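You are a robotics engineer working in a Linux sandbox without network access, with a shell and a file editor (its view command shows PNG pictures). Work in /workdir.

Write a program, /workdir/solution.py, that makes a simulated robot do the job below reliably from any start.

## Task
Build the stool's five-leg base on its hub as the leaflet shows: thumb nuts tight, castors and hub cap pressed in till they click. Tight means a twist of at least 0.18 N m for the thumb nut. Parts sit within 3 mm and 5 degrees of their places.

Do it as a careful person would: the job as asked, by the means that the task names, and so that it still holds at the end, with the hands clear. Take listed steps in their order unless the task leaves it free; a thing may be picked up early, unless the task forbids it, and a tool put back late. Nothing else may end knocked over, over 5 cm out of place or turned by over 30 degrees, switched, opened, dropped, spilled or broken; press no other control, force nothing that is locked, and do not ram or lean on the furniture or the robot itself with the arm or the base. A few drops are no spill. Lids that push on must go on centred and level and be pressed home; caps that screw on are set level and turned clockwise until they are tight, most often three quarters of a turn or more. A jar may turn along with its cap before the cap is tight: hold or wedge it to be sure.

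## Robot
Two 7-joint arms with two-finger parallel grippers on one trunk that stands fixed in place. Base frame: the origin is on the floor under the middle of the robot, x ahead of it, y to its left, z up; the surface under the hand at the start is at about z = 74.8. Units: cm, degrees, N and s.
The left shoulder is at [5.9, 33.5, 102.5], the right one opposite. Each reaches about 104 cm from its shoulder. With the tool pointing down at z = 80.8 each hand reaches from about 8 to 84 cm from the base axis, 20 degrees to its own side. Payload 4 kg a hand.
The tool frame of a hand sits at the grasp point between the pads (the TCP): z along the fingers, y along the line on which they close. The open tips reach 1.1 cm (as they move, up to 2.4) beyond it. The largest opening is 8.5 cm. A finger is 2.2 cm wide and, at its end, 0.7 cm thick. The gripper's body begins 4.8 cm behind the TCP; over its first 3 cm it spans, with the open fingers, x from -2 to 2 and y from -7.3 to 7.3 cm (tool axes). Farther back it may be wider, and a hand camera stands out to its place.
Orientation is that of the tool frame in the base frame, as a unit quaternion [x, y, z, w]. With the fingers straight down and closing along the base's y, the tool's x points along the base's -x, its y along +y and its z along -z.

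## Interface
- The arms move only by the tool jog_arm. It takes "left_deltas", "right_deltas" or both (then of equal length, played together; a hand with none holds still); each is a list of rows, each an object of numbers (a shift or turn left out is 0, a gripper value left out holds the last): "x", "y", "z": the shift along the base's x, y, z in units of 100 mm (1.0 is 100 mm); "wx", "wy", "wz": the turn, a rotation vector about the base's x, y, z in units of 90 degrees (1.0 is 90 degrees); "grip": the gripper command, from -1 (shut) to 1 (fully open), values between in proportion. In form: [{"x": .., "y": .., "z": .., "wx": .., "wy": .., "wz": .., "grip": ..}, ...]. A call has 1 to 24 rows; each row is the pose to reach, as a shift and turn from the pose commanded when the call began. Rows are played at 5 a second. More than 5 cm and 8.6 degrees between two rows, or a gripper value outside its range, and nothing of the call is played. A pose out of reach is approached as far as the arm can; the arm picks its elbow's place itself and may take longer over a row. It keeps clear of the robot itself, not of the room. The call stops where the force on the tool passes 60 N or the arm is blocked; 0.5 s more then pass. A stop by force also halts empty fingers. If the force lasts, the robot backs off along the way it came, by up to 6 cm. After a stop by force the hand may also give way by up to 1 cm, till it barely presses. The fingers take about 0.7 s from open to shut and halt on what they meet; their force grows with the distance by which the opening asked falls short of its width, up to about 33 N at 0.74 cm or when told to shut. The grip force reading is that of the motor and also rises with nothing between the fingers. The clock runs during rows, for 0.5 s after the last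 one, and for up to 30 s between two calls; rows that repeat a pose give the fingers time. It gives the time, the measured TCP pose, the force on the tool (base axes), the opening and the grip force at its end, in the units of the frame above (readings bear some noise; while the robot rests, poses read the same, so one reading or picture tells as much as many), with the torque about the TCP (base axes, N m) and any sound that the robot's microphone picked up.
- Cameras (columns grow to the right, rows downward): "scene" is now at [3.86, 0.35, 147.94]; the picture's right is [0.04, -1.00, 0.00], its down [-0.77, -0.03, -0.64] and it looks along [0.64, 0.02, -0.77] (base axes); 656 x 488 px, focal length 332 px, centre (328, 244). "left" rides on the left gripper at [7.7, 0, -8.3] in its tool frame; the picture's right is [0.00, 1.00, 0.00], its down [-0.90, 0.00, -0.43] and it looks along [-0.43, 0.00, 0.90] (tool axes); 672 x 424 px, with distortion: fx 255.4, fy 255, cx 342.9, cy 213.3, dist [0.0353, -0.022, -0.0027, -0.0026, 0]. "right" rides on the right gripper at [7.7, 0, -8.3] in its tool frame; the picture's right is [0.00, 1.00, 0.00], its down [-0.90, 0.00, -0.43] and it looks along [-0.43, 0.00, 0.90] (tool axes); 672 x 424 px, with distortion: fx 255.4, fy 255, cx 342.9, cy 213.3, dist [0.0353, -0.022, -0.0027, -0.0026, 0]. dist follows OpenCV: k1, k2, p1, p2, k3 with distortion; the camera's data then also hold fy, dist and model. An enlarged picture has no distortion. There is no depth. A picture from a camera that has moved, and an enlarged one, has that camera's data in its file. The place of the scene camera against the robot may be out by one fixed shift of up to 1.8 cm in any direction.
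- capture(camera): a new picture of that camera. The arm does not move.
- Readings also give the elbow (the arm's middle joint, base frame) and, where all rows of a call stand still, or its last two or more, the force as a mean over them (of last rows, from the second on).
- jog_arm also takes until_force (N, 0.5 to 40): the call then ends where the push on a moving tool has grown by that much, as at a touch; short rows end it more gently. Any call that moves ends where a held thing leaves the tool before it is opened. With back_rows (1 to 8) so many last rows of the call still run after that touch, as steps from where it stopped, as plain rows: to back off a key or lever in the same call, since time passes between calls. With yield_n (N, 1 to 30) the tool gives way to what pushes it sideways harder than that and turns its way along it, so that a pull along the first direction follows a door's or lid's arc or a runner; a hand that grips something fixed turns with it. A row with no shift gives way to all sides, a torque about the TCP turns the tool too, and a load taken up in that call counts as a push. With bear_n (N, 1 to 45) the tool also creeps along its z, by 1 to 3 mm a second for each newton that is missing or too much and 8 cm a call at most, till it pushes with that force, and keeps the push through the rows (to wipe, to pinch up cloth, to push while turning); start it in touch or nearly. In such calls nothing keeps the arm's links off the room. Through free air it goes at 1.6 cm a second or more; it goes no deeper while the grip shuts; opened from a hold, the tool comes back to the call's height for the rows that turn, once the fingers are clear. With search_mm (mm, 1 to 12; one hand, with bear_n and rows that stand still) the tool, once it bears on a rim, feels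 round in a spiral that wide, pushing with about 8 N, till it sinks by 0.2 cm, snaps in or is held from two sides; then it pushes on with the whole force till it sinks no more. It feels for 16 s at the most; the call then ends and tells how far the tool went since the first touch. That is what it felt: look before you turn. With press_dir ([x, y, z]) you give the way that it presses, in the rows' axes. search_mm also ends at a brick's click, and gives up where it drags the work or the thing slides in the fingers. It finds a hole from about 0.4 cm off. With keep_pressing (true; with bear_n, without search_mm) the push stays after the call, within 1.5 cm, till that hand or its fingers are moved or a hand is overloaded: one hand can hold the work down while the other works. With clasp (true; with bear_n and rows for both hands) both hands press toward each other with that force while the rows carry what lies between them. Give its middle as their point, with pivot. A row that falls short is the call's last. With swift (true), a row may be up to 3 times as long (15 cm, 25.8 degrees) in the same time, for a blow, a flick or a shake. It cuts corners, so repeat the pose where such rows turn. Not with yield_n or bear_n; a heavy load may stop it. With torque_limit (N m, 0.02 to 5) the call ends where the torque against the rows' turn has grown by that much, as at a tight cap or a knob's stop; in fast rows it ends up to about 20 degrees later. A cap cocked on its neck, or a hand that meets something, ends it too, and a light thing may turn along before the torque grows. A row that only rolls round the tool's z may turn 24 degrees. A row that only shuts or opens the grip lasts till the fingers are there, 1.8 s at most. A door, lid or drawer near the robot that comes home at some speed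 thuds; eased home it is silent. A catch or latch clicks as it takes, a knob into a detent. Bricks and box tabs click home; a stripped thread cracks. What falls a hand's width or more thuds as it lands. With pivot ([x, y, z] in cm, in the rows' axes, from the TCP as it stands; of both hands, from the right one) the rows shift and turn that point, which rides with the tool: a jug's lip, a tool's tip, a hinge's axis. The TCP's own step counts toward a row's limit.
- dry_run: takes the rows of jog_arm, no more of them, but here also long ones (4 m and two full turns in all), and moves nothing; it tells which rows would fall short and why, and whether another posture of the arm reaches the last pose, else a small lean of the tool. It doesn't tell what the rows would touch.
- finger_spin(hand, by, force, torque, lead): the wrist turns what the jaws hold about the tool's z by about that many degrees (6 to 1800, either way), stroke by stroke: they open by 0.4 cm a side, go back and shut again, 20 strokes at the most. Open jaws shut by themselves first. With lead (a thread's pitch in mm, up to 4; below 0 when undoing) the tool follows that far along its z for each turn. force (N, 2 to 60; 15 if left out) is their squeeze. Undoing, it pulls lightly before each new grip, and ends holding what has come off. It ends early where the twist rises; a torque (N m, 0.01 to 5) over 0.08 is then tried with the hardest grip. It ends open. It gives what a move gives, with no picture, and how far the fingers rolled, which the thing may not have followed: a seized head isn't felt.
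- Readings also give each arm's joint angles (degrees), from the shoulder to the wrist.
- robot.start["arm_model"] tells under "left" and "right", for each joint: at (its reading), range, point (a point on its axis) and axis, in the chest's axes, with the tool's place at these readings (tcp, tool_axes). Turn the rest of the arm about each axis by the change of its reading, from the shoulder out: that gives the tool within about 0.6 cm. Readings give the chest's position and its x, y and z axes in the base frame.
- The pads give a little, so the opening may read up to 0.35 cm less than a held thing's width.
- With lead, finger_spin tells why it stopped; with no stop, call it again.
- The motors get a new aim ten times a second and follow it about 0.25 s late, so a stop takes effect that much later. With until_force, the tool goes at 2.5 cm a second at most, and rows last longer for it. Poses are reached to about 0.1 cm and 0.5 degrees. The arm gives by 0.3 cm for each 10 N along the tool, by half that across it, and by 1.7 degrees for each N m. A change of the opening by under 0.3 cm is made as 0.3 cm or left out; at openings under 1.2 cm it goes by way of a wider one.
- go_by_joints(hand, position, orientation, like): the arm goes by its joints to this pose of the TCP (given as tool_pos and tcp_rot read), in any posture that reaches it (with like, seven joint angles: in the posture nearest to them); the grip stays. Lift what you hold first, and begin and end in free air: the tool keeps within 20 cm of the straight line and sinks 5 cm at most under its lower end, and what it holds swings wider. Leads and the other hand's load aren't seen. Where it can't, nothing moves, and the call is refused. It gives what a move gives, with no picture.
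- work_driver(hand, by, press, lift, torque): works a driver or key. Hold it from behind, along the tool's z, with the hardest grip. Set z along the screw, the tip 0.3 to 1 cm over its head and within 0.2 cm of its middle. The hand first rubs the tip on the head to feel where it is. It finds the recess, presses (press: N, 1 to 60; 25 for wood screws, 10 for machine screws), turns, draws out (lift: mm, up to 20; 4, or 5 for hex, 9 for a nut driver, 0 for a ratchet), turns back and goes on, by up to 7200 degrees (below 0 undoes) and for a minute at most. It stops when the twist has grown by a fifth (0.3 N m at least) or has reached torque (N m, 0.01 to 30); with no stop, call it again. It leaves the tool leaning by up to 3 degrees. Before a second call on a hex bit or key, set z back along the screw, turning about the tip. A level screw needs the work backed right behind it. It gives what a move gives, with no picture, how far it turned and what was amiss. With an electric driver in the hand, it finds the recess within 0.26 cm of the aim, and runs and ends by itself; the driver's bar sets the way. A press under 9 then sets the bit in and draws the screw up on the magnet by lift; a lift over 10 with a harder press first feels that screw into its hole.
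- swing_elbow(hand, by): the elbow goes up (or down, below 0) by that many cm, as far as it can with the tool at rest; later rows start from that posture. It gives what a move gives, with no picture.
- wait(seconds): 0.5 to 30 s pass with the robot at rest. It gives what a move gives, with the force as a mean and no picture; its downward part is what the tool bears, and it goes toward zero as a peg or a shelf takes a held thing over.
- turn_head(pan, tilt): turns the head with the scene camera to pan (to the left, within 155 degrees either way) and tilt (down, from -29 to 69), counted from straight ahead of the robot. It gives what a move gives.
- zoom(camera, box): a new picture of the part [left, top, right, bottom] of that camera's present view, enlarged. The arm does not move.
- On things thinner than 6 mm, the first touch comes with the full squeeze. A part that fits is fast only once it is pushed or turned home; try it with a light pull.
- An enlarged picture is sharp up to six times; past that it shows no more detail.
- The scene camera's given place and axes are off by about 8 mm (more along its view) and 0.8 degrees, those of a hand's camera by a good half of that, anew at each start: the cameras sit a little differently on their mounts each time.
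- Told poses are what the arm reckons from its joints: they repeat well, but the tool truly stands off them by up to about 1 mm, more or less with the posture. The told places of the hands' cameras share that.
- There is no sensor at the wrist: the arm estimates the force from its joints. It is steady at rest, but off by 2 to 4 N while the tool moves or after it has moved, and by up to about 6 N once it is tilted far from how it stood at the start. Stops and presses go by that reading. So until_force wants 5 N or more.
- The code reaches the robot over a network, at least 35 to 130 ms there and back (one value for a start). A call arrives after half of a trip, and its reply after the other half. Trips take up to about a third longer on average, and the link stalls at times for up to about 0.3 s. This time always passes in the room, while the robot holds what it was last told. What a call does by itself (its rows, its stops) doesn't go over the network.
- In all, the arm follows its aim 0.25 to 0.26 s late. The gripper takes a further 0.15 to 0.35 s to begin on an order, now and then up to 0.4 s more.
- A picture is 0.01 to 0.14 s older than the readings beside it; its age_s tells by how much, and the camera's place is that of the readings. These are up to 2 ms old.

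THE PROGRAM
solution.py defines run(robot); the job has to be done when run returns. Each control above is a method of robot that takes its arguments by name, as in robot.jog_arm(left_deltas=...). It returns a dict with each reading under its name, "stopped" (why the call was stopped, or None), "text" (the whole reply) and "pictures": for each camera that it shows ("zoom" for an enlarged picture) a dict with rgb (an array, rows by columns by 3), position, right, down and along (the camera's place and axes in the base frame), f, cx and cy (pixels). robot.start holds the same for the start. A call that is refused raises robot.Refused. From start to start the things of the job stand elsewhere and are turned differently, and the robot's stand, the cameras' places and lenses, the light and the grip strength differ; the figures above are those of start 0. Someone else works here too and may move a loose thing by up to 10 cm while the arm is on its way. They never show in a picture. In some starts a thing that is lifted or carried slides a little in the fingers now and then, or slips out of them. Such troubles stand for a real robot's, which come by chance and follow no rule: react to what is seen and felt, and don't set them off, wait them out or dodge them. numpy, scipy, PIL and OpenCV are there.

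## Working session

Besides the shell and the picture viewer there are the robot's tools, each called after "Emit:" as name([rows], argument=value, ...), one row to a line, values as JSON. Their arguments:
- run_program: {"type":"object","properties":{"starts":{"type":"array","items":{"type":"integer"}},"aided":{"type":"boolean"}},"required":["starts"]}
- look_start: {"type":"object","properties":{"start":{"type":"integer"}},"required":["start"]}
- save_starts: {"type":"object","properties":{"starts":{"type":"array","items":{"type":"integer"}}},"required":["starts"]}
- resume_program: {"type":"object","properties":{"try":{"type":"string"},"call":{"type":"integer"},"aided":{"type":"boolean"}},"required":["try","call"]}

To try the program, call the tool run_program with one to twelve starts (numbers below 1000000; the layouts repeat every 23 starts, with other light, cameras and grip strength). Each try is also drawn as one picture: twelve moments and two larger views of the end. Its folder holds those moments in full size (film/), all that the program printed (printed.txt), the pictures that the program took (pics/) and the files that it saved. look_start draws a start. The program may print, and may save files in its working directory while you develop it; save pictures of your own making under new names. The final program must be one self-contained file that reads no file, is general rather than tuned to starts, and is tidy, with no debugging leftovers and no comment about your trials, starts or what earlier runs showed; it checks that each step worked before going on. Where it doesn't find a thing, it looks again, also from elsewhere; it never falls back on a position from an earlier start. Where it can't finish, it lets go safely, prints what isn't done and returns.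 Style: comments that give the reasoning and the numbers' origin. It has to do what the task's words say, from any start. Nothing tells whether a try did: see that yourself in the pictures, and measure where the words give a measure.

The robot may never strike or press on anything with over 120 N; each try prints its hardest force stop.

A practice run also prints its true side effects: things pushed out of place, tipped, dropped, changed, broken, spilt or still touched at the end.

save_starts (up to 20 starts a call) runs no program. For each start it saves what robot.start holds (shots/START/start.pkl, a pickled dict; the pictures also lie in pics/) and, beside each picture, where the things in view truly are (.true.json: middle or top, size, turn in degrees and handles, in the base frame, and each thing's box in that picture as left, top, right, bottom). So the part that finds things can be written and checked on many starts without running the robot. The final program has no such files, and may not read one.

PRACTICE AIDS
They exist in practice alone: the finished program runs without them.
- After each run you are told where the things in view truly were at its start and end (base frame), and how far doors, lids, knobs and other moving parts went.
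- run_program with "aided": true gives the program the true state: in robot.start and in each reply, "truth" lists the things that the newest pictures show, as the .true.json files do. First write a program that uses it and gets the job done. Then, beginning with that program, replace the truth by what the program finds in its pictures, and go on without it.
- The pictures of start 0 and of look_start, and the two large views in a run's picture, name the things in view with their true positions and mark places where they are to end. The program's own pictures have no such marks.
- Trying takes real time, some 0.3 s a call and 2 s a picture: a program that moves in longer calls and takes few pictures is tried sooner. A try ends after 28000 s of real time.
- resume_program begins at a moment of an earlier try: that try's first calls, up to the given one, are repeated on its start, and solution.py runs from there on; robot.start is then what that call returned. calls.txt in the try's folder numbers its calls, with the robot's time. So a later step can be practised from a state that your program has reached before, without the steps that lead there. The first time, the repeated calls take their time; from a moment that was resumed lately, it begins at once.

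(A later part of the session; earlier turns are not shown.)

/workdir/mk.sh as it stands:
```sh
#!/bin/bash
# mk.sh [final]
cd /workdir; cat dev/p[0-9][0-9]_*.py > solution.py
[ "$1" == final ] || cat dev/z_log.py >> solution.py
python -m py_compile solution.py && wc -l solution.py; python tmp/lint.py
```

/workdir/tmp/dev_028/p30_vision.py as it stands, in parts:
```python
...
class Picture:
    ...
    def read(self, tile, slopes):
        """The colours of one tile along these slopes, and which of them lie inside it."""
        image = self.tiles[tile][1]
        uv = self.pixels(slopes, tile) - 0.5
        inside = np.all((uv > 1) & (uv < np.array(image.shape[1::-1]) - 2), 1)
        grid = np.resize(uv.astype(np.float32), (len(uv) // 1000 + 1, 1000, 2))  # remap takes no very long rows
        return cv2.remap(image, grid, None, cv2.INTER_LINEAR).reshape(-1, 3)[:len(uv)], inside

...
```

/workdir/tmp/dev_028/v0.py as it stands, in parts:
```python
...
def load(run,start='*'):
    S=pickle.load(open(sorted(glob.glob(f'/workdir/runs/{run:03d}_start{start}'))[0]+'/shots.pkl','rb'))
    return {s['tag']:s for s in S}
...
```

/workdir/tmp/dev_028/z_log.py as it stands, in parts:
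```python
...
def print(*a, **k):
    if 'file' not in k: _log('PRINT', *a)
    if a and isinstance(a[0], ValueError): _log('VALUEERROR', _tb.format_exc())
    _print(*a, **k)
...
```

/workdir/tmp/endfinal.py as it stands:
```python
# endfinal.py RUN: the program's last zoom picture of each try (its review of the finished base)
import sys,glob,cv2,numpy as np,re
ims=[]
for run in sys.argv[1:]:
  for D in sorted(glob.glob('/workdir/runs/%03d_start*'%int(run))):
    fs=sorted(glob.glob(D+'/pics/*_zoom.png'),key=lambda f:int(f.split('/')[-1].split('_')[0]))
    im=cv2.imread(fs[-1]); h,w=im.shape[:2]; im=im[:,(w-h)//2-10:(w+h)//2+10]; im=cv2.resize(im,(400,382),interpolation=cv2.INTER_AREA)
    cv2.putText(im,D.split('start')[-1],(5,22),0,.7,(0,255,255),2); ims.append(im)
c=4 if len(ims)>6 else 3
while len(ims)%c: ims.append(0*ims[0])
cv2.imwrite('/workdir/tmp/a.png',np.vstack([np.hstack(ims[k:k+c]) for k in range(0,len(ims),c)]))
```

View /workdir/tmp/a.png

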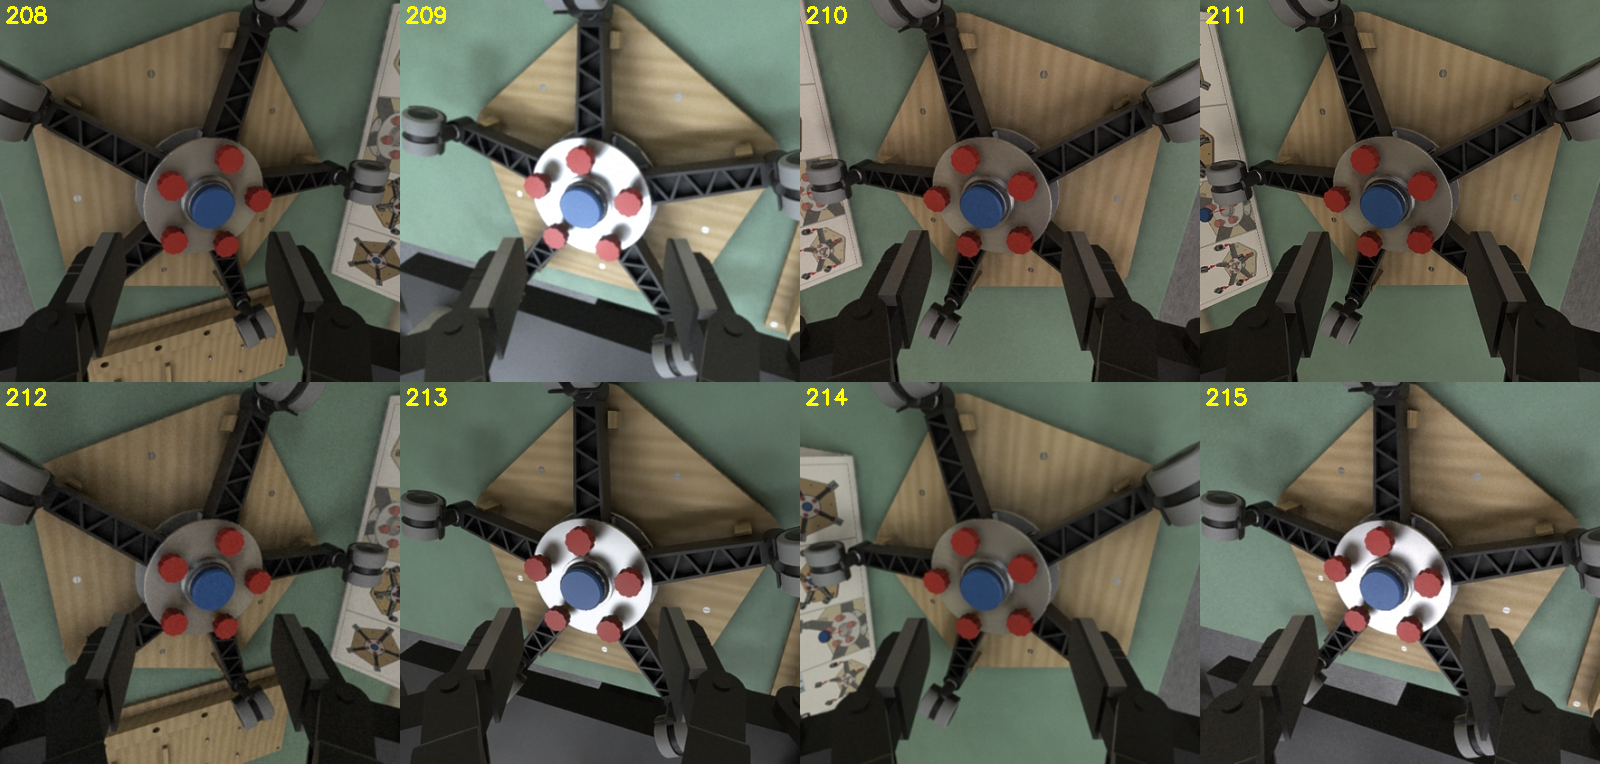

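```bash
cd /workdir; python - <<'E'
import glob,pickle,collections,re
c=collections.Counter()
for D in sorted(glob.glob('runs/02[1-7]_start*')):
    fs=sorted(glob.glob(D+'/look*.pkl'))
    if not fs or 'base is built' not in open(D+'/printed.txt').read(): continue
    d=pickle.load(open(fs[-1],'rb'))
    n=len(re.findall('heard.*snap',open(D+'/log.txt').read()))
    z=[t['centre'][2] for t in d['truth'] or [] if t['name']=='stool castor']
    c.update(z)
    if any(a>81.44 for a in z): print(D,z,'snaps',n)
print(c)
E
grep -h " lower True" runs/02[67]_*/log.txt | wc -l
grep -h -A1 "lower True" runs/027_start13[0347]/log.txt | grep -B1 "heard snap" | grep lower | cut -c1-90 | head -8
```

```text
runs/024_start79 [81.4, 81.4, 81.4, 81.4, 81.5] snaps 6
Counter({81.4: 254, 81.5: 1})
503
#514 t1814    lower True [-0.03 -0.03  0.11 -0.04  0.15 -0.02] F [0.5, -1.4, 0.7]
#539 t1853    lower True [-0.07  0.01  0.16 -0.05 -0.17  0.02] F [-1.1, -1.0, 1.9]
#568 t1898    lower True [0.01 0.04 0.18 0.04 0.14 0.06] F [-0.2, 2.4, 0.6]
#624 t1992    lower True [-0.04 -0.03  0.18 -0.15  0.09  0.1 ] F [0.7, 2.1, 0.4]
#681 t2095    lower True [0.06 0.   0.2  0.39 0.19 0.03] F [1.1, -1.0, 0.4]
#740 t2188    lower True [-0.03  0.03  0.13 -0.13  0.05  0.  ] F [-0.7, 2.6, 4.8]
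#590 t1882    lower True [-0.07  0.01  0.18  0.08  0.18 -0.06] F [-1.8, 2.0, 2.6]
#618 t1921    lower True [-0.05 -0.02  0.18  0.11  0.11  0.21] F [-0.6, -0.3, 0.3]
```

Emit:
run_program(starts=[216,217,218,219,220,221,222], aided=false)

```text
start 216: the program ran to its end; ended at 2794 s after 1104 calls; force stops 0; side effects: none; picture: runs/030_start216/film.png
truly, at the start (base frame, cm): stool leg middle [38.9, 22.8, 75.2], turned -84.0 degrees; stool leg middle [45.2, 28.8, 75.2], turned 89.0 degrees; stool leg middle [53.2, 30.6, 75.2], turned -96.0 degrees; stool leg middle [64.7, 37.0, 75.2], turned -62.0 degrees; stool leg middle [74.4, 29.2, 75.2], turned 84.0 degrees; clamp ring middle [46.2, -38.0, 76.2], turned -70.0 degrees; thumb nut middle [84.2, -32.7, 75.2], turned -9.0 degrees; stool castor middle [44.4, -23.7, 78.1], turned -41.0 degrees; thumb nut middle [75.6, -18.0, 75.2], turned -25.0 degrees; stool castor middle [64.7, -10.6, 77.4], turned 87.0 degrees; thumb nut middle [67.3, -17.9, 75.2], turned 111.0 degrees; stool castor middle [79.5, -46.4, 76.2], turned 38.0 degrees; thumb nut middle [60.6, -28.3, 76.0], turned -98.0 degrees; stool castor middle [54.6, -9.1, 77.4], turned 52.0 degrees; thumb nut middle [68.7, -39.2, 76.0], turned 141.0 degrees; stool castor middle [66.3, -1.2, 77.4], turned 51.0 degrees
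truly, at the end (base frame, cm): stool leg middle [58.6, -11.4, 78.8], turned -72.0 degrees; stool leg middle [45.8, 6.2, 78.8], turned 144.0 degrees; stool leg middle [58.5, 10.4, 78.8], turned 72.0 degrees; stool leg middle [45.8, -7.3, 78.8], turned -144.0 degrees; stool leg middle [66.5, -0.5, 78.8], turned 0.0 degrees; clamp ring middle [55.0, -0.4, 80.6], turned -162.0 degrees; thumb nut middle [50.8, 2.6, 81.6], turned -154.0 degrees; stool castor middle [39.2, 10.9, 81.4], turned 144.0 degrees; thumb nut middle [56.6, 4.5, 81.6], turned -42.0 degrees; stool castor middle [74.6, -0.5, 81.4], turned 0.0 degrees; thumb nut middle [50.8, -3.5, 81.6], turned -149.0 degrees; stool castor middle [39.2, -12.0, 81.4], turned -144.0 degrees; thumb nut middle [56.6, -5.4, 81.6], turned 91.0 degrees; stool castor middle [61.1, -19.1, 81.4], turned -71.0 degrees; thumb nut middle [60.2, -0.5, 81.6], turned -89.0 degrees; stool castor middle [61.0, 18.1, 81.4], turned 72.0 degrees
a part slipped out of the fingers
a part slipped out of the fingers
a part slipped out of the fingers
a part slipped out of the fingers
The base is built.

start 217: the program ran to its end; ended at 2633 s after 1056 calls; force stops 0; side effects: none; picture: runs/030_start217/film.png
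truly, at the start (base frame, cm): stool leg middle [43.3, 27.9, 75.2], turned -90.0 degrees; stool leg middle [50.2, 33.9, 75.2], turned -102.0 degrees; stool leg middle [54.6, 19.3, 75.2], turned -3.0 degrees; stool leg middle [62.6, 32.2, 75.2], turned 73.0 degrees; stool leg middle [82.7, 39.7, 75.2], turned 8.0 degrees; clamp ring middle [51.6, -35.9, 76.2], turned -64.0 degrees; thumb nut middle [47.7, -15.7, 75.2], turned 152.0 degrees; stool castor middle [49.7, 7.5, 77.4], turned 104.0 degrees; thumb nut middle [70.5, -14.1, 75.2], turned 107.0 degrees; stool castor middle [67.2, -37.4, 77.0], turned 34.0 degrees; thumb nut middle [81.4, -22.3, 75.2], turned -88.0 degrees; stool castor middle [58.5, -9.2, 77.4], turned 53.0 degrees; thumb nut middle [86.2, -35.5, 75.2], turned 37.0 degrees; stool castor middle [48.9, -1.9, 77.4], turned -152.0 degrees; thumb nut middle [67.3, -28.9, 76.0], turned 160.0 degrees; stool castor middle [67.6, -20.9, 76.9], turned -116.0 degrees
truly, at the end (base frame, cm): stool leg middle [50.8, 6.2, 78.8], turned 144.0 degrees; stool leg middle [50.7, -7.2, 78.8], turned -144.0 degrees; stool leg middle [63.6, 10.5, 78.8], turned 72.0 degrees; stool leg middle [71.6, -0.5, 78.8], turned 0.0 degrees; stool leg middle [63.5, -11.4, 78.8], turned -72.0 degrees; clamp ring middle [60.0, -0.4, 80.6], turned -90.0 degrees; thumb nut middle [65.2, -0.5, 81.6], turned 67.0 degrees; stool castor middle [44.3, 11.1, 81.4], turned 143.0 degrees; thumb nut middle [55.8, -3.5, 81.6], turned 176.0 degrees; stool castor middle [79.7, -0.5, 81.4], turned 0.0 degrees; thumb nut middle [55.8, 2.6, 81.6], turned -58.0 degrees; stool castor middle [44.2, -11.9, 81.4], turned -144.0 degrees; thumb nut middle [61.6, 4.5, 81.6], turned 73.0 degrees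; stool castor middle [66.0, -19.1, 81.4], turned -72.0 degrees; thumb nut middle [61.6, -5.4, 81.6], turned 140.0 degrees; stool castor middle [66.1, 18.2, 81.4], turned 72.0 degrees
a part slipped out of the fingers
a part slipped out of the fingers
The base is built.

start 218: the program ran to its end; ended at 2285 s after 838 calls; force stops 0; side effects: none; picture: runs/030_start218/film.png
truly, at the start (base frame, cm): stool leg middle [45.0, 24.3, 75.2], turned -100.0 degrees; stool leg middle [53.2, 40.6, 75.2], turned -104.0 degrees; stool leg middle [60.3, 30.3, 75.2], turned -92.0 degrees; stool leg middle [78.6, 19.7, 75.2], turned -79.0 degrees; stool leg middle [67.7, 28.7, 75.2], turned -98.0 degrees; clamp ring middle [51.6, -37.1, 76.2], turned -71.0 degrees; thumb nut middle [76.3, -30.4, 76.0], turned -41.0 degrees; stool castor middle [63.7, -11.1, 77.4], turned -153.0 degrees; thumb nut middle [82.0, -49.5, 75.2], turned 54.0 degrees; stool castor middle [44.3, -6.7, 77.4], turned 122.0 degrees; thumb nut middle [47.5, -18.8, 75.2], turned -80.0 degrees; stool castor middle [77.3, -5.4, 76.2], turned 84.0 degrees; thumb nut middle [70.4, -33.8, 76.0], turned -139.0 degrees; stool castor middle [66.4, -20.9, 76.9], turned -128.0 degrees; thumb nut middle [68.0, -40.4, 76.0], turned 123.0 degrees; stool castor middle [69.3, 2.7, 77.4], turned -19.0 degrees
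truly, at the end (base frame, cm): stool leg middle [50.7, 6.3, 78.8], turned 144.0 degrees; stool leg middle [71.4, -0.5, 78.8], turned 0.0 degrees; stool leg middle [63.5, 10.4, 78.8], turned 72.0 degrees; stool leg middle [63.6, -11.4, 78.8], turned -72.0 degrees; stool leg middle [50.8, -7.3, 78.8], turned -144.0 degrees; clamp ring middle [60.1, -0.5, 80.6], turned -18.0 degrees; thumb nut middle [55.8, 2.6, 81.6], turned -95.0 degrees; stool castor middle [44.1, 11.0, 81.4], turned 145.0 degrees; thumb nut middle [65.2, -0.5, 81.6], turned -44.0 degrees; stool castor middle [66.1, -19.1, 81.4], turned -72.0 degrees; thumb nut middle [61.6, 4.5, 81.6], turned -74.0 degrees; stool castor middle [79.5, -0.5, 81.4], turned 1.0 degrees; thumb nut middle [61.6, -5.4, 81.6], turned 135.0 degrees; stool castor middle [44.2, -12.0, 81.4], turned -145.0 degrees; thumb nut middle [55.8, -3.5, 81.6], turned -135.0 degrees; stool castor middle [66.0, 18.1, 81.4], turned 72.0 degrees
The base is built.

start 219: the program ran to its end; ended at 1031 s after 606 calls; force stops 0; side effects: none; picture: runs/030_start219/film.png
truly, at the start (base frame, cm): stool leg middle [34.6, 38.4, 75.2], turned 90.0 degrees; stool leg middle [41.6, 27.0, 75.2], turned 79.0 degrees; stool leg middle [48.0, 30.1, 75.2], turned 90.0 degrees; stool leg middle [55.7, 25.0, 75.2], turned -95.0 degrees; stool leg middle [68.6, 33.0, 75.2], turned -176.0 degrees; clamp ring middle [41.3, -39.7, 76.2], turned -73.0 degrees; thumb nut middle [65.7, -19.5, 75.2], turned -46.0 degrees; stool castor middle [49.8, -17.8, 77.4], turned -14.0 degrees; thumb nut middle [74.4, -41.7, 75.2], turned -32.0 degrees; stool castor middle [41.8, -10.5, 77.4], turned -155.0 degrees; thumb nut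 middle [60.2, -22.7, 75.3], turned -134.0 degrees; stool castor middle [58.6, -5.6, 77.4], turned 148.0 degrees; thumb nut middle [36.1, -22.6, 75.2], turned 89.0 degrees; stool castor middle [56.6, -31.7, 78.1], turned 59.0 degrees; thumb nut middle [48.8, -26.0, 75.2], turned -39.0 degrees; stool castor middle [68.7, -11.3, 76.4], turned -115.0 degrees
truly, at the end (base frame, cm): stool leg middle [53.6, -16.4, 78.8], turned -72.0 degrees; stool leg middle [40.8, -12.3, 78.8], turned -144.0 degrees; stool leg middle [53.5, 5.4, 78.8], turned 72.0 degrees; stool leg middle [40.7, 1.3, 78.8], turned 144.0 degrees; stool leg middle [68.6, 33.0, 75.2], turned -176.0 degrees; clamp ring middle [41.3, -39.7, 76.2], turned -73.0 degrees; thumb nut middle [65.7, -19.5, 75.2], turned -46.0 degrees; stool castor middle [65.3, -54.1, 76.2], turned -90.0 degrees; thumb nut middle [74.4, -41.7, 75.2], turned -32.0 degrees; stool castor middle [67.3, -28.5, 78.6], turned 64.0 degrees; thumb nut middle [47.5, 16.0, 75.2], turned 172.0 degrees; stool castor middle [59.1, -9.0, 77.6], turned 177.0 degrees; thumb nut middle [40.1, 13.2, 75.2], turned 70.0 degrees; stool castor middle [49.9, -29.5, 78.6], turned 165.0 degrees; thumb nut middle [57.6, -41.8, 76.0], turned -11.0 degrees; stool castor middle [64.8, 21.0, 76.2], turned 0.0 degrees
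the castor doesn't go in; it is set down to be taken anew
the castor doesn't go in; it is set down to be taken anew
a part slipped out of the fingers
there is no way to go on with the leg
there is no way to go on with the leg
there is no way to go on with the leg
there is no way to go on with the leg
there is no way to go on with the leg
there is no way to go on with the leg
there is no way to go on with the leg
there is no way to go on with the leg
there is no way to go on with the leg
there is no way to go on with the leg
there is no way to go on with the leg
Not done: leg, 1 of 5 not in place
Not done: clamp ring, 1 of 1 not in place
Not done: thumb nut, 5 of 5 not in place
Not done: castor, 5 of 5 not in place
Not done: hub cap, 1 of 1 not in place

start 220: the program ran to its end; ended at 2135 s after 803 calls; force stops 0; side effects: none; picture: runs/030_start220/film.png
truly, at the start (base frame, cm): stool leg middle [31.8, 37.7, 75.2], turned 102.0 degrees; stool leg middle [32.0, 18.8, 75.2], turned -89.0 degrees; stool leg middle [39.7, 20.3, 75.2], turned -85.0 degrees; stool leg middle [60.0, 28.6, 75.2], turned -167.0 degrees; stool leg middle [54.5, 13.2, 75.2], turned 160.0 degrees; clamp ring middle [34.9, -42.2, 76.2], turned -75.0 degrees; thumb nut middle [56.7, -12.4, 75.2], turned 170.0 degrees; stool castor middle [52.9, -34.3, 77.0], turned -128.0 degrees; thumb nut middle [27.3, -25.9, 75.2], turned -6.0 degrees; stool castor middle [46.2, -14.2, 77.4], turned 81.0 degrees; thumb nut middle [46.9, -32.8, 76.0], turned -36.0 degrees; stool castor middle [27.6, -20.8, 76.5], turned -162.0 degrees; thumb nut middle [72.0, -38.6, 75.2], turned -73.0 degrees; stool castor middle [35.8, -23.9, 76.2], turned 89.0 degrees; thumb nut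 middle [50.9, -53.5, 75.2], turned 99.0 degrees; stool castor middle [62.0, 2.4, 76.2], turned 56.0 degrees
truly, at the end (base frame, cm): stool leg middle [51.5, -5.5, 78.8], turned 0.0 degrees; stool leg middle [30.8, 1.3, 78.8], turned 144.0 degrees; stool leg middle [30.8, -12.2, 78.8], turned -144.0 degrees; stool leg middle [43.6, -16.4, 78.8], turned -72.0 degrees; stool leg middle [43.6, 5.5, 78.8], turned 72.0 degrees; clamp ring middle [40.0, -5.4, 80.6], turned 54.0 degrees; thumb nut middle [45.2, -5.5, 81.6], turned 84.0 degrees; stool castor middle [24.2, 6.1, 81.4], turned 143.0 degrees; thumb nut middle [41.6, -10.4, 81.6], turned -52.0 degrees; stool castor middle [24.2, -17.0, 81.4], turned -143.0 degrees; thumb nut middle [35.8, -8.5, 81.6], turned -50.0 degrees; stool castor middle [46.1, -24.1, 81.4], turned -71.0 degrees; thumb nut middle [41.6, -0.5, 81.6], turned -72.0 degrees; stool castor middle [59.6, -5.5, 81.4], turned 0.0 degrees; thumb nut middle [35.8, -2.4, 81.6], turned 8.0 degrees; stool castor middle [46.1, 13.2, 81.4], turned 72.0 degrees
The base is built.

start 221: the program ran to its end; ended at 2331 s after 856 calls; force stops 0; side effects: none; picture: runs/030_start221/film.png
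truly, at the start (base frame, cm): stool leg middle [37.1, 43.9, 75.2], turned -94.0 degrees; stool leg middle [43.8, 43.3, 75.2], turned -93.0 degrees; stool leg middle [49.7, 42.3, 75.2], turned -92.0 degrees; stool leg middle [64.4, 45.3, 75.2], turned -106.0 degrees; stool leg middle [52.0, 30.8, 75.2], turned -177.0 degrees; clamp ring middle [41.0, -24.8, 76.2], turned -65.0 degrees; thumb nut middle [76.5, -26.1, 75.2], turned 38.0 degrees; stool castor middle [34.7, -9.6, 76.5], turned -62.0 degrees; thumb nut middle [62.0, -3.5, 75.2], turned 104.0 degrees; stool castor middle [53.7, -0.7, 77.4], turned -150.0 degrees; thumb nut middle [69.0, -6.2, 75.2], turned 17.0 degrees; stool castor middle [58.3, -40.3, 76.2], turned 38.0 degrees; thumb nut middle [58.2, -9.7, 75.1], turned -154.0 degrees; stool castor middle [66.8, 19.8, 76.8], turned 141.0 degrees; thumb nut middle [68.5, 0.4, 75.2], turned -67.0 degrees; stool castor middle [63.6, -19.7, 77.0], turned 122.0 degrees
truly, at the end (base frame, cm): stool leg middle [40.7, 2.7, 78.8], turned -144.0 degrees; stool leg middle [53.6, 20.5, 78.8], turned 72.0 degrees; stool leg middle [40.7, 16.3, 78.8], turned 144.0 degrees; stool leg middle [61.4, 9.6, 78.8], turned 0.0 degrees; stool leg middle [53.6, -1.4, 78.8], turned -72.0 degrees; clamp ring middle [50.0, 9.5, 80.6], turned -17.0 degrees; thumb nut middle [51.6, 14.5, 81.6], turned 106.0 degrees; stool castor middle [34.1, 21.0, 81.4], turned 144.0 degrees; thumb nut middle [51.6, 4.6, 81.6], turned -2.0 degrees; stool castor middle [56.1, 28.2, 81.4], turned 72.0 degrees; thumb nut middle [45.8, 12.6, 81.6], turned 0.0 degrees; stool castor middle [56.1, -9.1, 81.4], turned -73.0 degrees; thumb nut middle [45.8, 6.5, 81.6], turned 26.0 degrees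; stool castor middle [69.5, 9.6, 81.4], turned 1.0 degrees; thumb nut middle [55.2, 9.5, 81.6], turned -94.0 degrees; stool castor middle [34.1, -2.0, 81.4], turned -144.0 degrees
The base is built.

start 222: the program ran to its end; ended at 2209 s after 796 calls; force stops 0; side effects: none; picture: runs/030_start222/film.png
truly, at the start (base frame, cm): stool leg middle [73.8, 48.4, 75.2], turned -58.0 degrees; stool leg middle [42.4, 42.8, 75.2], turned 30.0 degrees; stool leg middle [47.9, 31.1, 75.2], turned 8.0 degrees; stool leg middle [61.3, 50.4, 75.2], turned -95.0 degrees; stool leg middle [70.3, 30.3, 75.2], turned -28.0 degrees; clamp ring middle [46.6, -27.4, 76.2], turned -77.0 degrees; thumb nut middle [58.1, -26.3, 76.0], turned -15.0 degrees; stool castor middle [72.2, -3.0, 76.2], turned 18.0 degrees; thumb nut middle [68.6, -25.6, 76.0], turned 76.0 degrees; stool castor middle [53.7, -4.8, 77.4], turned 22.0 degrees; thumb nut middle [55.6, -39.3, 75.2], turned -122.0 degrees; stool castor middle [37.2, -11.7, 76.2], turned -94.0 degrees; thumb nut middle [79.8, -24.4, 75.2], turned 153.0 degrees; stool castor middle [62.1, 17.0, 77.4], turned 157.0 degrees; thumb nut middle [45.7, -8.1, 75.2], turned 137.0 degrees; stool castor middle [77.3, -16.3, 76.2], turned -23.0 degrees
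truly, at the end (base frame, cm): stool leg middle [45.8, 2.7, 78.8], turned -144.0 degrees; stool leg middle [58.6, -1.4, 78.8], turned -72.0 degrees; stool leg middle [58.6, 20.4, 78.8], turned 72.0 degrees; stool leg middle [45.7, 16.3, 78.8], turned 144.0 degrees; stool leg middle [66.5, 9.5, 78.8], turned 0.0 degrees; clamp ring middle [55.0, 9.5, 80.6], turned -90.0 degrees; thumb nut middle [56.6, 4.6, 81.6], turned -131.0 degrees; stool castor middle [61.1, 28.2, 81.4], turned 73.0 degrees; thumb nut middle [50.8, 12.6, 81.6], turned 128.0 degrees; stool castor middle [39.1, 21.1, 81.4], turned 144.0 degrees; thumb nut middle [60.2, 9.5, 81.6], turned 8.0 degrees; stool castor middle [61.0, -9.1, 81.4], turned -72.0 degrees; thumb nut middle [56.6, 14.5, 81.6], turned -179.0 degrees; stool castor middle [39.2, -2.0, 81.4], turned -145.0 degrees; thumb nut middle [50.8, 6.5, 81.6], turned 167.0 degrees; stool castor middle [74.6, 9.5, 81.4], turned 0.0 degrees
The base is built.
```

```bash
cd /workdir; python tmp/endfinal.py 30; cp tmp/a.png tmp/b.png; cat tmp/c2.py; python - <<'E'
import glob,pickle
last=None
for f in sorted(glob.glob('runs/024_start79/look*.pkl')):
    d=pickle.load(open(f,'rb'))
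    s=[(t['centre'],t['yaw'],t['tilt']) for t in d['truth'] or [] if t['name']=='stool castor' and t['centre'][2]>81.44 and t['centre'][2]<82]
    if s!=last: print(f[-8:-4],s)
    last=s
E
```

```text
import pickle,glob,numpy as np,sys
run,start,x,y=int(sys.argv[1]),sys.argv[2],float(sys.argv[3]),float(sys.argv[4])
last=None
for f in sorted(glob.glob(f'/workdir/runs/{run:03d}_start{start}/look*.pkl')):
    d=pickle.load(open(f,'rb'))
    for t in d['truth'] or []:
        if t['name']=='stool castor' and np.hypot(t['centre'][0]-x,t['centre'][1]-y)<3:
            s=str({k:v for k,v in t.items() if k not in('name','box','size','boxes')})
            if s!=last: print(f[-8:-4],s)
            last=s
0012 []
0236 [([52.6, -24.9, 81.9], 177.0, 15)]
0240 []
1049 [([66.2, -19.1, 81.5], -68.0, 0)]
```

View /workdir/runs/030_start219/film.png

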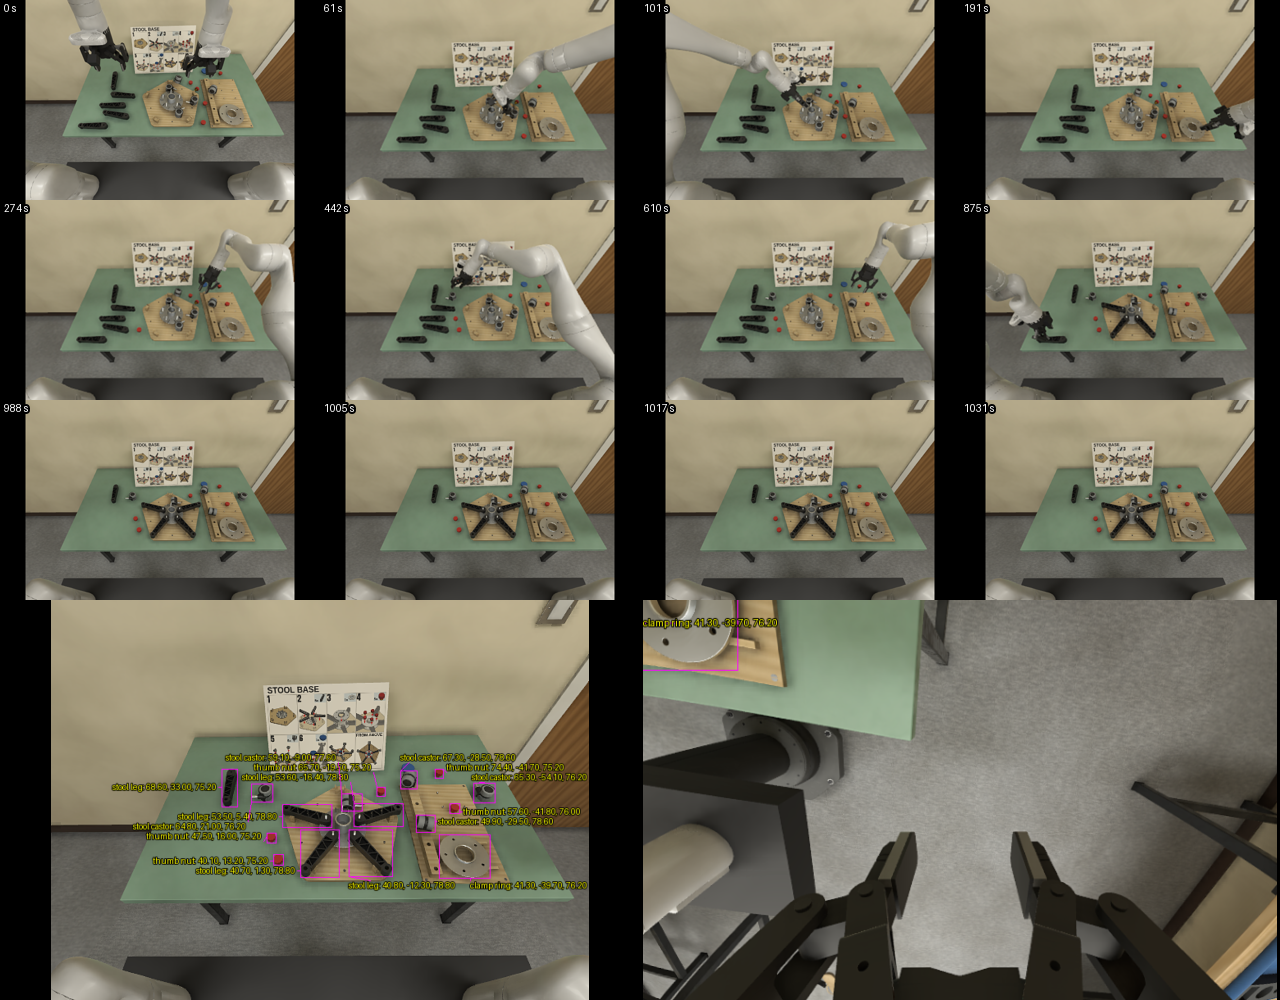

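View /workdir/tmp/b.png

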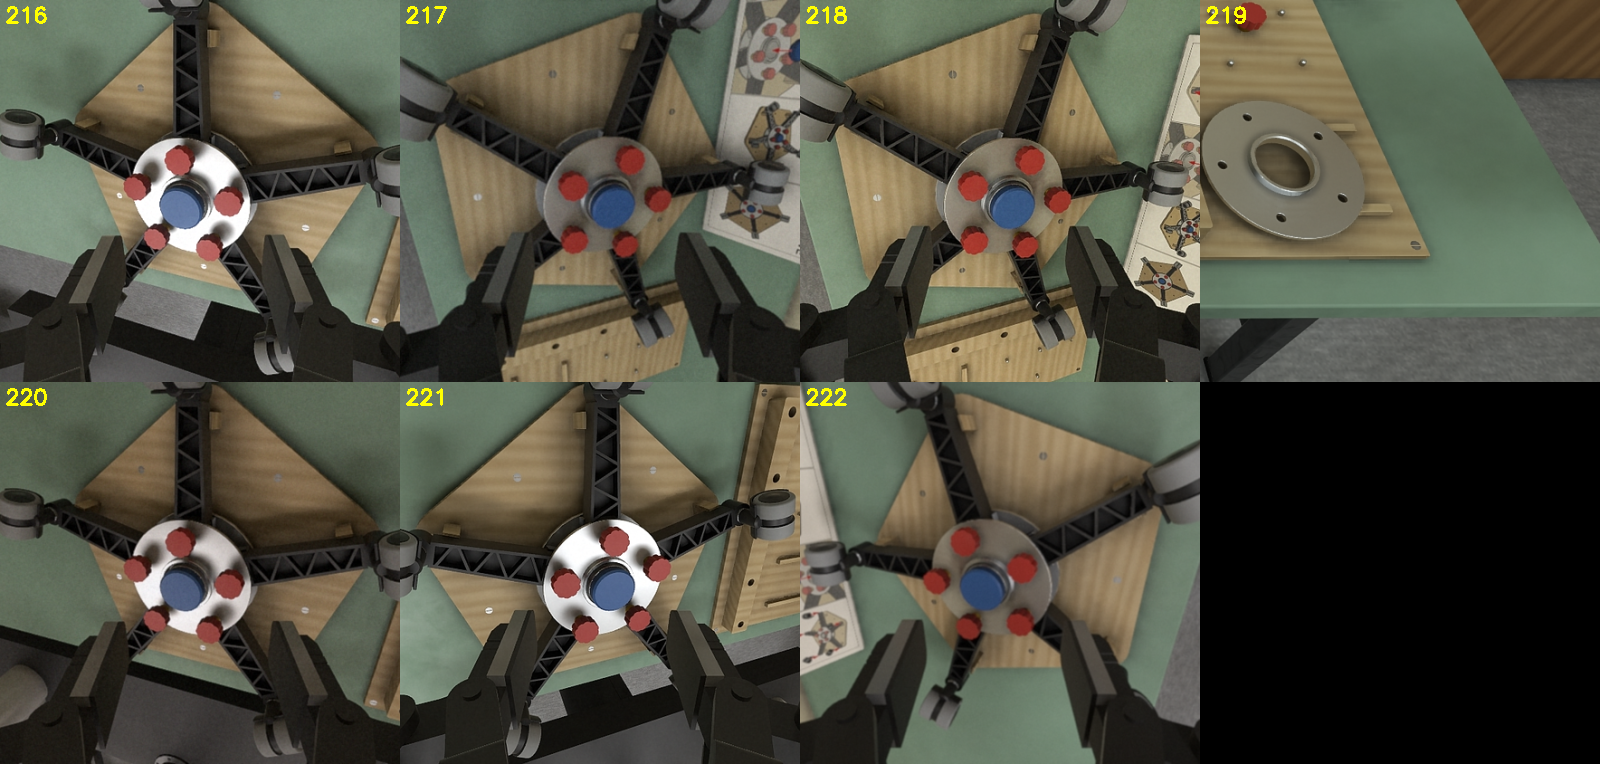

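```bash
cd /workdir; ./mk.sh >/dev/null; python - <<'E'
import glob,json,cv2,numpy as np
fs=sorted(glob.glob('runs/030_start219/pics/*_zoom.json'),key=lambda f:int(f.split('/')[-1].split('_')[0]))
P=np.array([59.1,-9,77.6]); out=[]
for f in fs:
    j=json.load(open(f)); 
    d=P-np.array(j['position']); z=d@j['along']
    u,v=j['f']*(d@j['right'])/z+j['cx'],j['f']*(d@j['down'])/z+j['cy']
    if z>0 and np.linalg.norm(d)<32 and 200<u<470 and 100<v<320: out.append((f.split('/')[-1][:-5],round(j['f']/z)))
print(out)
E
```

```text
[('038_zoom', 20), ('418_zoom', 31), ('425_zoom', 33), ('485_zoom', 12), ('540_zoom', 14), ('548_zoom', 16), ('565_zoom', 36), ('569_zoom', 36), ('574_zoom', 37)]
```

Emit:
run_program(starts=[219], aided=true)

```text
start 219: the program ran to its end; ended at 2935 s after 1156 calls; force stops 0; side effects: none; picture: runs/031_start219/film.png
truly, at the start (base frame, cm): stool leg middle [34.6, 38.4, 75.2], turned 90.0 degrees; stool leg middle [41.6, 27.0, 75.2], turned 79.0 degrees; stool leg middle [48.0, 30.1, 75.2], turned 90.0 degrees; stool leg middle [55.7, 25.0, 75.2], turned -95.0 degrees; stool leg middle [68.6, 33.0, 75.2], turned -176.0 degrees; clamp ring middle [41.3, -39.7, 76.2], turned -73.0 degrees; thumb nut middle [65.7, -19.5, 75.2], turned -46.0 degrees; stool castor middle [49.8, -17.8, 77.4], turned -14.0 degrees; thumb nut middle [74.4, -41.7, 75.2], turned -32.0 degrees; stool castor middle [41.8, -10.5, 77.4], turned -155.0 degrees; thumb nut middle [60.2, -22.7, 75.3], turned -134.0 degrees; stool castor middle [58.6, -5.6, 77.4], turned 148.0 degrees; thumb nut middle [36.1, -22.6, 75.2], turned 89.0 degrees; stool castor middle [56.6, -31.7, 78.1], turned 59.0 degrees; thumb nut middle [48.8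, -26.0, 75.2], turned -39.0 degrees; stool castor middle [68.7, -11.3, 76.4], turned -115.0 degrees
truly, at the end (base frame, cm): stool leg middle [61.4, -5.5, 78.8], turned 0.0 degrees; stool leg middle [40.7, -12.3, 78.8], turned -144.0 degrees; stool leg middle [53.6, 5.4, 78.8], turned 72.0 degrees; stool leg middle [40.7, 1.2, 78.8], turned 144.0 degrees; stool leg middle [53.6, -16.4, 78.8], turned -72.0 degrees; clamp ring middle [50.1, -5.4, 80.6], turned -18.0 degrees; thumb nut middle [51.6, -10.4, 81.6], turned -163.0 degrees; stool castor middle [69.5, -5.5, 81.4], turned 0.0 degrees; thumb nut middle [51.6, -0.5, 81.6], turned -18.0 degrees; stool castor middle [56.1, 13.0, 81.4], turned 72.0 degrees; thumb nut middle [45.8, -8.5, 81.6], turned -69.0 degrees; stool castor middle [34.2, 6.0, 81.4], turned 144.0 degrees; thumb nut middle [45.8, -2.4, 81.6], turned 34.0 degrees; stool castor middle [56.1, -24.1, 81.4], turned -71.0 degrees; thumb nut middle [55.2, -5.5, 81.6], turned -154.0 degrees; stool castor middle [34.2, -17.1, 81.4], turned -144.0 degrees
the right arm fell short of a pose; it is set down to be taken anew
the right arm fell short of a pose
the castor doesn't go in; it is set down to be taken anew
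a part slipped out of the fingers
The base is built.
```

```bash
cd /workdir; python - <<'E'
import cv2,numpy as np
ims=[cv2.resize(cv2.imread(f'runs/030_start219/pics/{n}_zoom.png'),(504,318)) for n in (418,425,485,565,569,574)]
cv2.imwrite('tmp/a.png',np.vstack([np.hstack(ims[:3]),np.hstack(ims[3:])]))
E
grep -n "fell short\|doesn't go\|slipped" runs/031_start219/log.txt | cut -c1-150
```

```text
51:#259 t520 PRINT the right arm fell short of a pose; it is set down to be taken anew
53:#261 t523 PRINT the right arm fell short of a pose
74:#328 t654 PRINT the castor doesn't go in; it is set down to be taken anew
240:#875 t2466 PRINT a part slipped out of the fingers
```

View /workdir/tmp/a.png

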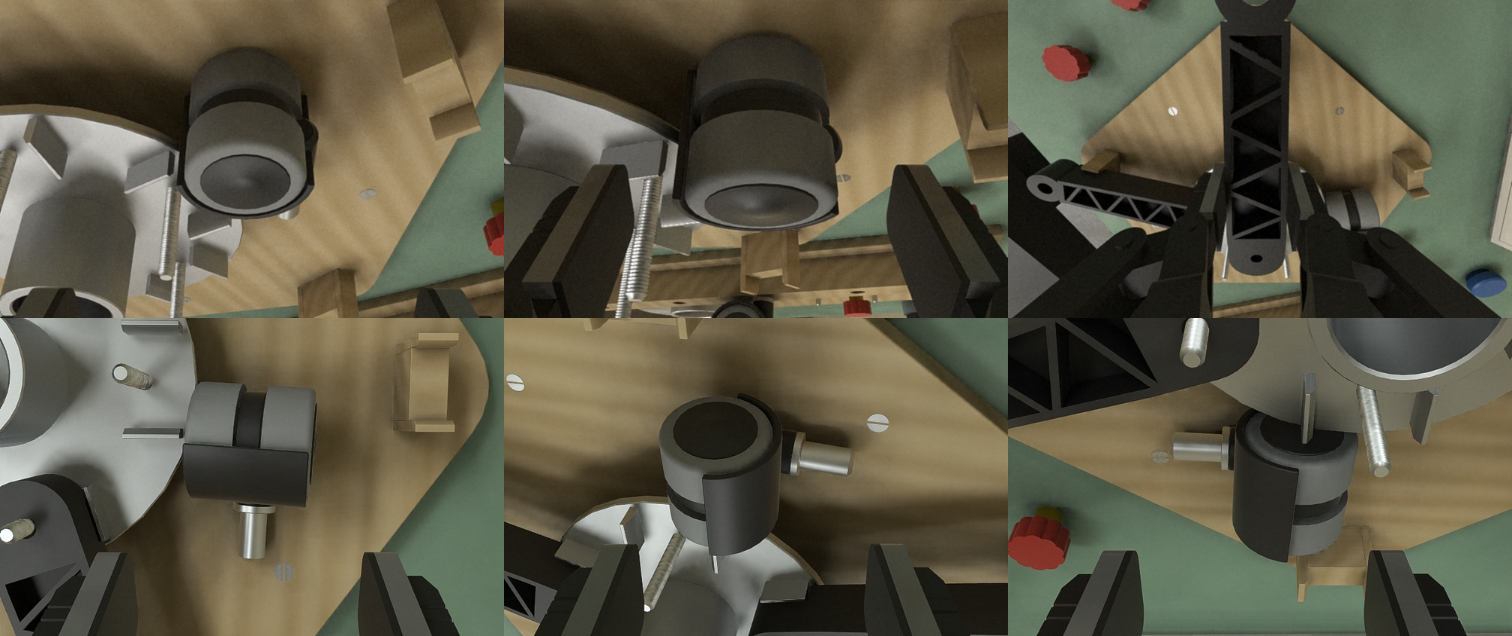

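```bash
cd /workdir; cat tmp/t10.py; cat tmp/ed.py; ls tmp | tr '\n' ' '
```

```text
# play the planner through on random layouts:  t10.py first last [drops]
import os; os.environ['OPENBLAS_NUM_THREADS']='1'
exec(open('/workdir/dev/lab.py').read())
cv2.setNumThreads(1)
KN=KINDS
class L: readings={}
def put(arm,T):
    L.readings[arm.name+'_tool_pos']=T[:3,3].tolist(); L.readings[arm.name+'_tcp_rot']=Rotation.from_matrix(T[:3,:3]).as_quat()
SV=[pickle.load(open(f'/workdir/tmp/sv{s}.pkl','rb')) for s in range(12)]
POOL=collections.defaultdict(list)
for things,table,bal in SV:
    H=[T for n,T,e in things if n=='hub'][0]
    for n,T,e in things: POOL[n].append((carried(T,KN[n].shape.middle)[:2]-H[:2,3],heading(T[:3,0])))
def place(sc,kind,xy,att,H):
    """rest the part level there, or None"""
    T=pose((*xy,0))@pose(-carried(att,kind.shape.middle)*(1,1,0))@att
    P=carried(T,kind.shape.edge_points); r=H.rise(P,0); up=r.max()
    low=P[:,2]<P[:,2].min()+.12
    if up+P[:,2].min()>sc.table_height+1.7 or (r[low]>up-.15).mean()<(.15 if kind is RING else .8) or H.rise(P,.2).max()>up+.05 or H.loose.rise(P+(0,0,up),.6).max()>0.2: return None
    return shift(z=up)@T
def layout(seed):
    rng=np.random.default_rng(seed); sc=Scene(0); sc.table_height=74.
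    hub=np.array([rng.uniform(45,63),rng.uniform(-8,15)])
    if ROT: hub=np.array([rng.uniform(64,70),rng.uniform(-5,5)])
    sc.table=np.array([(-22,-60),(50,-60),(50,60),(-22,60.)])+hub
    sc.things=[Thing(STAND,pose((*hub,77.6))),Thing(KIT,pose((*(hub+(.2,-24.5)),74))),Thing(LEAFLET,pose((*(hub+(rng.uniform(24,26),rng.uniform(-5,3))),74)))]
    for kind in (RING,LEG,CASTOR,CAP,NUT):
        for i in range(kind.count):
            H=Heights(sc,sc.things)
            for k in range(999):
                xy,yaw=POOL[kind.name][rng.integers(len(POOL[kind.name]))]
                xy=hub+xy+rng.normal(0,1 if kind is RING else 2,2)
                att=turn(EZ,yaw+rng.normal(0,8) if kind is LEG else rng.uniform(0,360))@(turn(EX,rng.choice([90,-90])) if kind is CASTOR else np.eye(4))
                T=place(sc,kind,xy,att,H)
                if T is not None and sc.within_table(xy)>4 and (lambda xy:min(np.hypot(xy[0]-5.9,abs(xy[1])-33.5),np.hypot(*xy)))(turn(EZ,ROT)[:2,:2]@xy)<(86 if ROT else 80): break
            else: raise Exception(kind.name)
            sc.things.append(Thing(kind,T))
    if ROT:
        R=turn(EZ,ROT); sc.bearing=.8*ROT; sc.table=sc.table@R[:2,:2].T
        for t in sc.things: t.pose=R@t.pose
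    return sc,rng
def drop(sc,t,rng,at):
    H=Heights(sc,[x for x in sc.things if x is not t]); kind=t.kind
    for k in range(300):
        rest={LEG:[EZ,-EZ,EY,-EY],RING:[EZ],NUT:[EZ,-EZ,(.88,0,.47)],CASTOR:[EY,-EY,(-0.735,0,0.678),(-0.735,0,0.678),EX,(0.79,0,-0.613),(-0.83,0,-0.558)],CAP:[EZ,-EZ]}[kind]
        att=turn(EZ,rng.uniform(0,360))@swing(np.array(rest[rng.integers(len(rest))],float),EZ)
        T=place(sc,kind,at[:2]+rng.normal(0,3+k/50,2),att,H)
        if T is not None: t.pose=T; return
def one(s):
    sc,rng=layout(s)
    arms=[Arm(L,'left',sc.bearing),Arm(L,'right',sc.bearing)]
    for a in arms: put(a,a.parking)
    P=Planner(sc,arms); out=[]; T0=time.time()
    for i in range(70):
        kind=next((k for k in PARTS if P.seats(k)),None)
        if kind is None: break
        t0=time.time(); m=P.next_move(kind)
        if m is None or i==69:
            out.append('STUCK '+kind.name+' hub %s'%sc.all(STAND)[0].centre.round()); pickle.dump(([(t.kind.name,t.pose,t.fixed) for t in sc.things],sc.table),open(f'/workdir/tmp/stuck{s}.pkl','wb')); break
        G=m.spot.pose@m.hold
        out.append('%-9s %s %s/%.0f->%s %s c%.1f sp%.1f w%.1f lean %.0f/%.0f t%.1f'%(m.thing.kind.name,m.arm.name[0],m.thing.centre[:2].round(),angle_between(m.thing.pose[:3,2],EZ),m.spot.pose[:2,3].round(),m.spot.base.kind.name if m.spot.base else '-',m.cost,m.spare,m.width,lean_of(m.pick),lean_of(G),time.time()-t0))
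        if rng.random()<DROP:
            drop(sc,m.thing,rng,m.thing.centre if rng.random()<.7 else m.spot.pose[:3,3]); out[-1]+=' DROP'
        else:
            m.thing.pose=m.spot.pose; m.thing.fixed=is_seat(m.spot)
            if m.thing.fixed: P.visited.clear()
            else: P.visited.append(m.thing.centre)
            if not m.spot.base and m.thing.kind.tilt(m.thing.pose)>3:
                k=m.thing.kind; T=k.levelled(m.thing.pose); m.thing.pose=shift(z=carried(m.thing.pose,k.shape.corners)[:,2].min()-carried(T,k.shape.corners)[:,2].min())@T
        for a in arms: put(a,a.parking)
        put(m.arm,G@shift(z=-8))
    return s,out,time.time()-T0
def stuck(s):
    things,table=pickle.load(open(f'/workdir/tmp/stuck{s}.pkl','rb')); sc=Scene(.8*ROT); sc.table_height=74.; sc.table=table
    for n,T,f in things: sc.things.append(Thing(KN[n],T)); sc.things[-1].fixed=f
    arms=[Arm(L,'left',sc.bearing),Arm(L,'right',sc.bearing)]
    for a in arms: put(a,a.parking)
    return sc,Planner(sc,arms)
def hmap(sc):
    H=Heights(sc,sc.things); c=H.cell(sc.all(STAND)[0].centre).astype(int)
    im=H.top[max(0,c[1]-290):c[1]+240,max(0,c[0]-120):c[0]+180].T[::-1,::-1]
    return cv2.applyColorMap(np.clip((im-73)*22,0,255).astype(np.uint8),cv2.COLORMAP_TURBO)[...,::-1]
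ROT=float(os.environ.get('ROT',0))
DROP=float(os.environ.get('DROP',0))
if __name__=='__main__' and len(sys.argv)>2:
    from multiprocessing import Pool
    seeds=range(int(sys.argv[2]),int(sys.argv[3])) if len(sys.argv)==4 and int(sys.argv[3])>int(sys.argv[2]) else [int(a) for a in sys.argv[2:]]
    for s,out,t in Pool(2).imap(one,seeds):
        print(s,len(out),'moves %.0fs'%t,flush=True)
        for o in out:
            if sys.argv[1]=='v' or 'STUCK' in o or float(o.split(' c')[-1].split()[0])>float(sys.argv[1]): print('   ',o)
import re,sys
def sub(f,a,b,count=1):
    p='/workdir/dev/'+f; s=open(p).read()
    assert s.count(a)>=1,('not found',f,a[:80])
    assert count==0 or s.count(a)==count,('ambiguous',s.count(a),a[:80])
    open(p,'w').write(s.replace(a,b))
def fn(f,name,new):
    """replace a def (method or function) by name"""
    p='/workdir/dev/'+f; s=open(p).read()
    ms=list(re.finditer(r'^( *)def %s\(.*\n(?:(?:\1 +.*)?\n)*?(?=\n*(?:^ {0,%s}\S|\Z))'%(name,4 if new.startswith('    ') or not new else 0),s,re.M))
    assert len(ms)==1,(name,len(ms))
    m=ms[0]; open(p,'w').write(s[:m.start()]+(new.rstrip('\n')+'\n' if new else '')+s[m.end()+(0 if new else 1):])
a.png a.py audit.py b.png b.py c.png c1.py c10.py c11.py c2.py c3.py c4.py c5.py c6.py c7.py c8.py c9.py cal4.pkl calls.log cols.pkl dev_014 dev_018 dev_021 dev_022 dev_023 dev_024 dev_028 e.py e1.py e10.py e11.py e12.py e2.py e3.py e4.py e5.py e6.py ed.py endfinal.py endpics.py final_028.py h0_left0.png h0_left1.png h0_left2.png h0_right0.png h0_right1.png h0_right2.png h0_right3.png h0_right4.png h0_right5.png h10_left0.png h10_left1.png h10_left2.png h10_right0.png h10_right1.png h10_right2.png h10_right3.png h10_right4.png h10_right5.png h11_left0.png h11_left1.png h11_left2.png h11_right0.png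 h11_right1.png h11_right2.png h11_right3.png h11_right4.png h11_right5.png h1_left0.png h1_left1.png h1_left2.png h1_right0.png h1_right1.png h1_right2.png h1_right3.png h1_right4.png h1_right5.png h2_left0.png h2_left1.png h2_left2.png h2_right0.png h2_right1.png h2_right2.png h2_right3.png h2_right4.png h2_right5.png h4_left0.png h4_left1.png h4_left2.png h4_right0.png h4_right1.png h4_right2.png h4_right3.png h4_right4.png h4_right5.png h5_left0.png h5_left1.png h5_left2.png h5_right0.png h5_right1.png h5_right2.png h5_right3.png h5_right4.png h5_right5.png h6_left0.png h6_left1.png h6_left2.png h6_right0.png h6_right1.png h6_right2.png h6_right3.png h6_right4.png h6_right5.png h7_left0.png h7_left1.png h7_left2.png h7_right0.png h7_right1.png h7_right2.png h7_right3.png k1.py k2.py k3.py k4.py k5.py k6.py k7.py k8.py k9.py kitres.npy lint.py log.txt m1.py mkresume.py o1.txt o2.txt p10_new.py prof q1.py q2.py q3.py s1.py s2.py s3.py s4.py s5.py slips.py stuck1.pkl stuck101.pkl stuck104.pkl stuck107.pkl stuck108.pkl stuck109.pkl stuck110.pkl stuck111.pkl stuck114.pkl stuck118.pkl stuck119.pkl stuck123.pkl stuck127.pkl stuck13.pkl stuck2.pkl stuck22.pkl stuck26.pkl stuck38.pkl stuck4.pkl stuck9.pkl sv0.pkl sv1.pkl sv10.pkl sv11.pkl sv2.pkl sv3.pkl sv4.pkl sv5.pkl sv6.pkl sv7.pkl sv8.pkl sv9.pkl t.py t1.py t10.py t10a.txt t11.py t12.py t13.py t14.py t2.py t3.py t4.py t5.py t6.py t7.py t8.py t9.py top0.png top1.png top10.png top11.png top2.png top3.png top4.png top5.png top6.png top7.png top8.png top9.png v1.py v2.py v3.py v4.py x_extra.py 
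```

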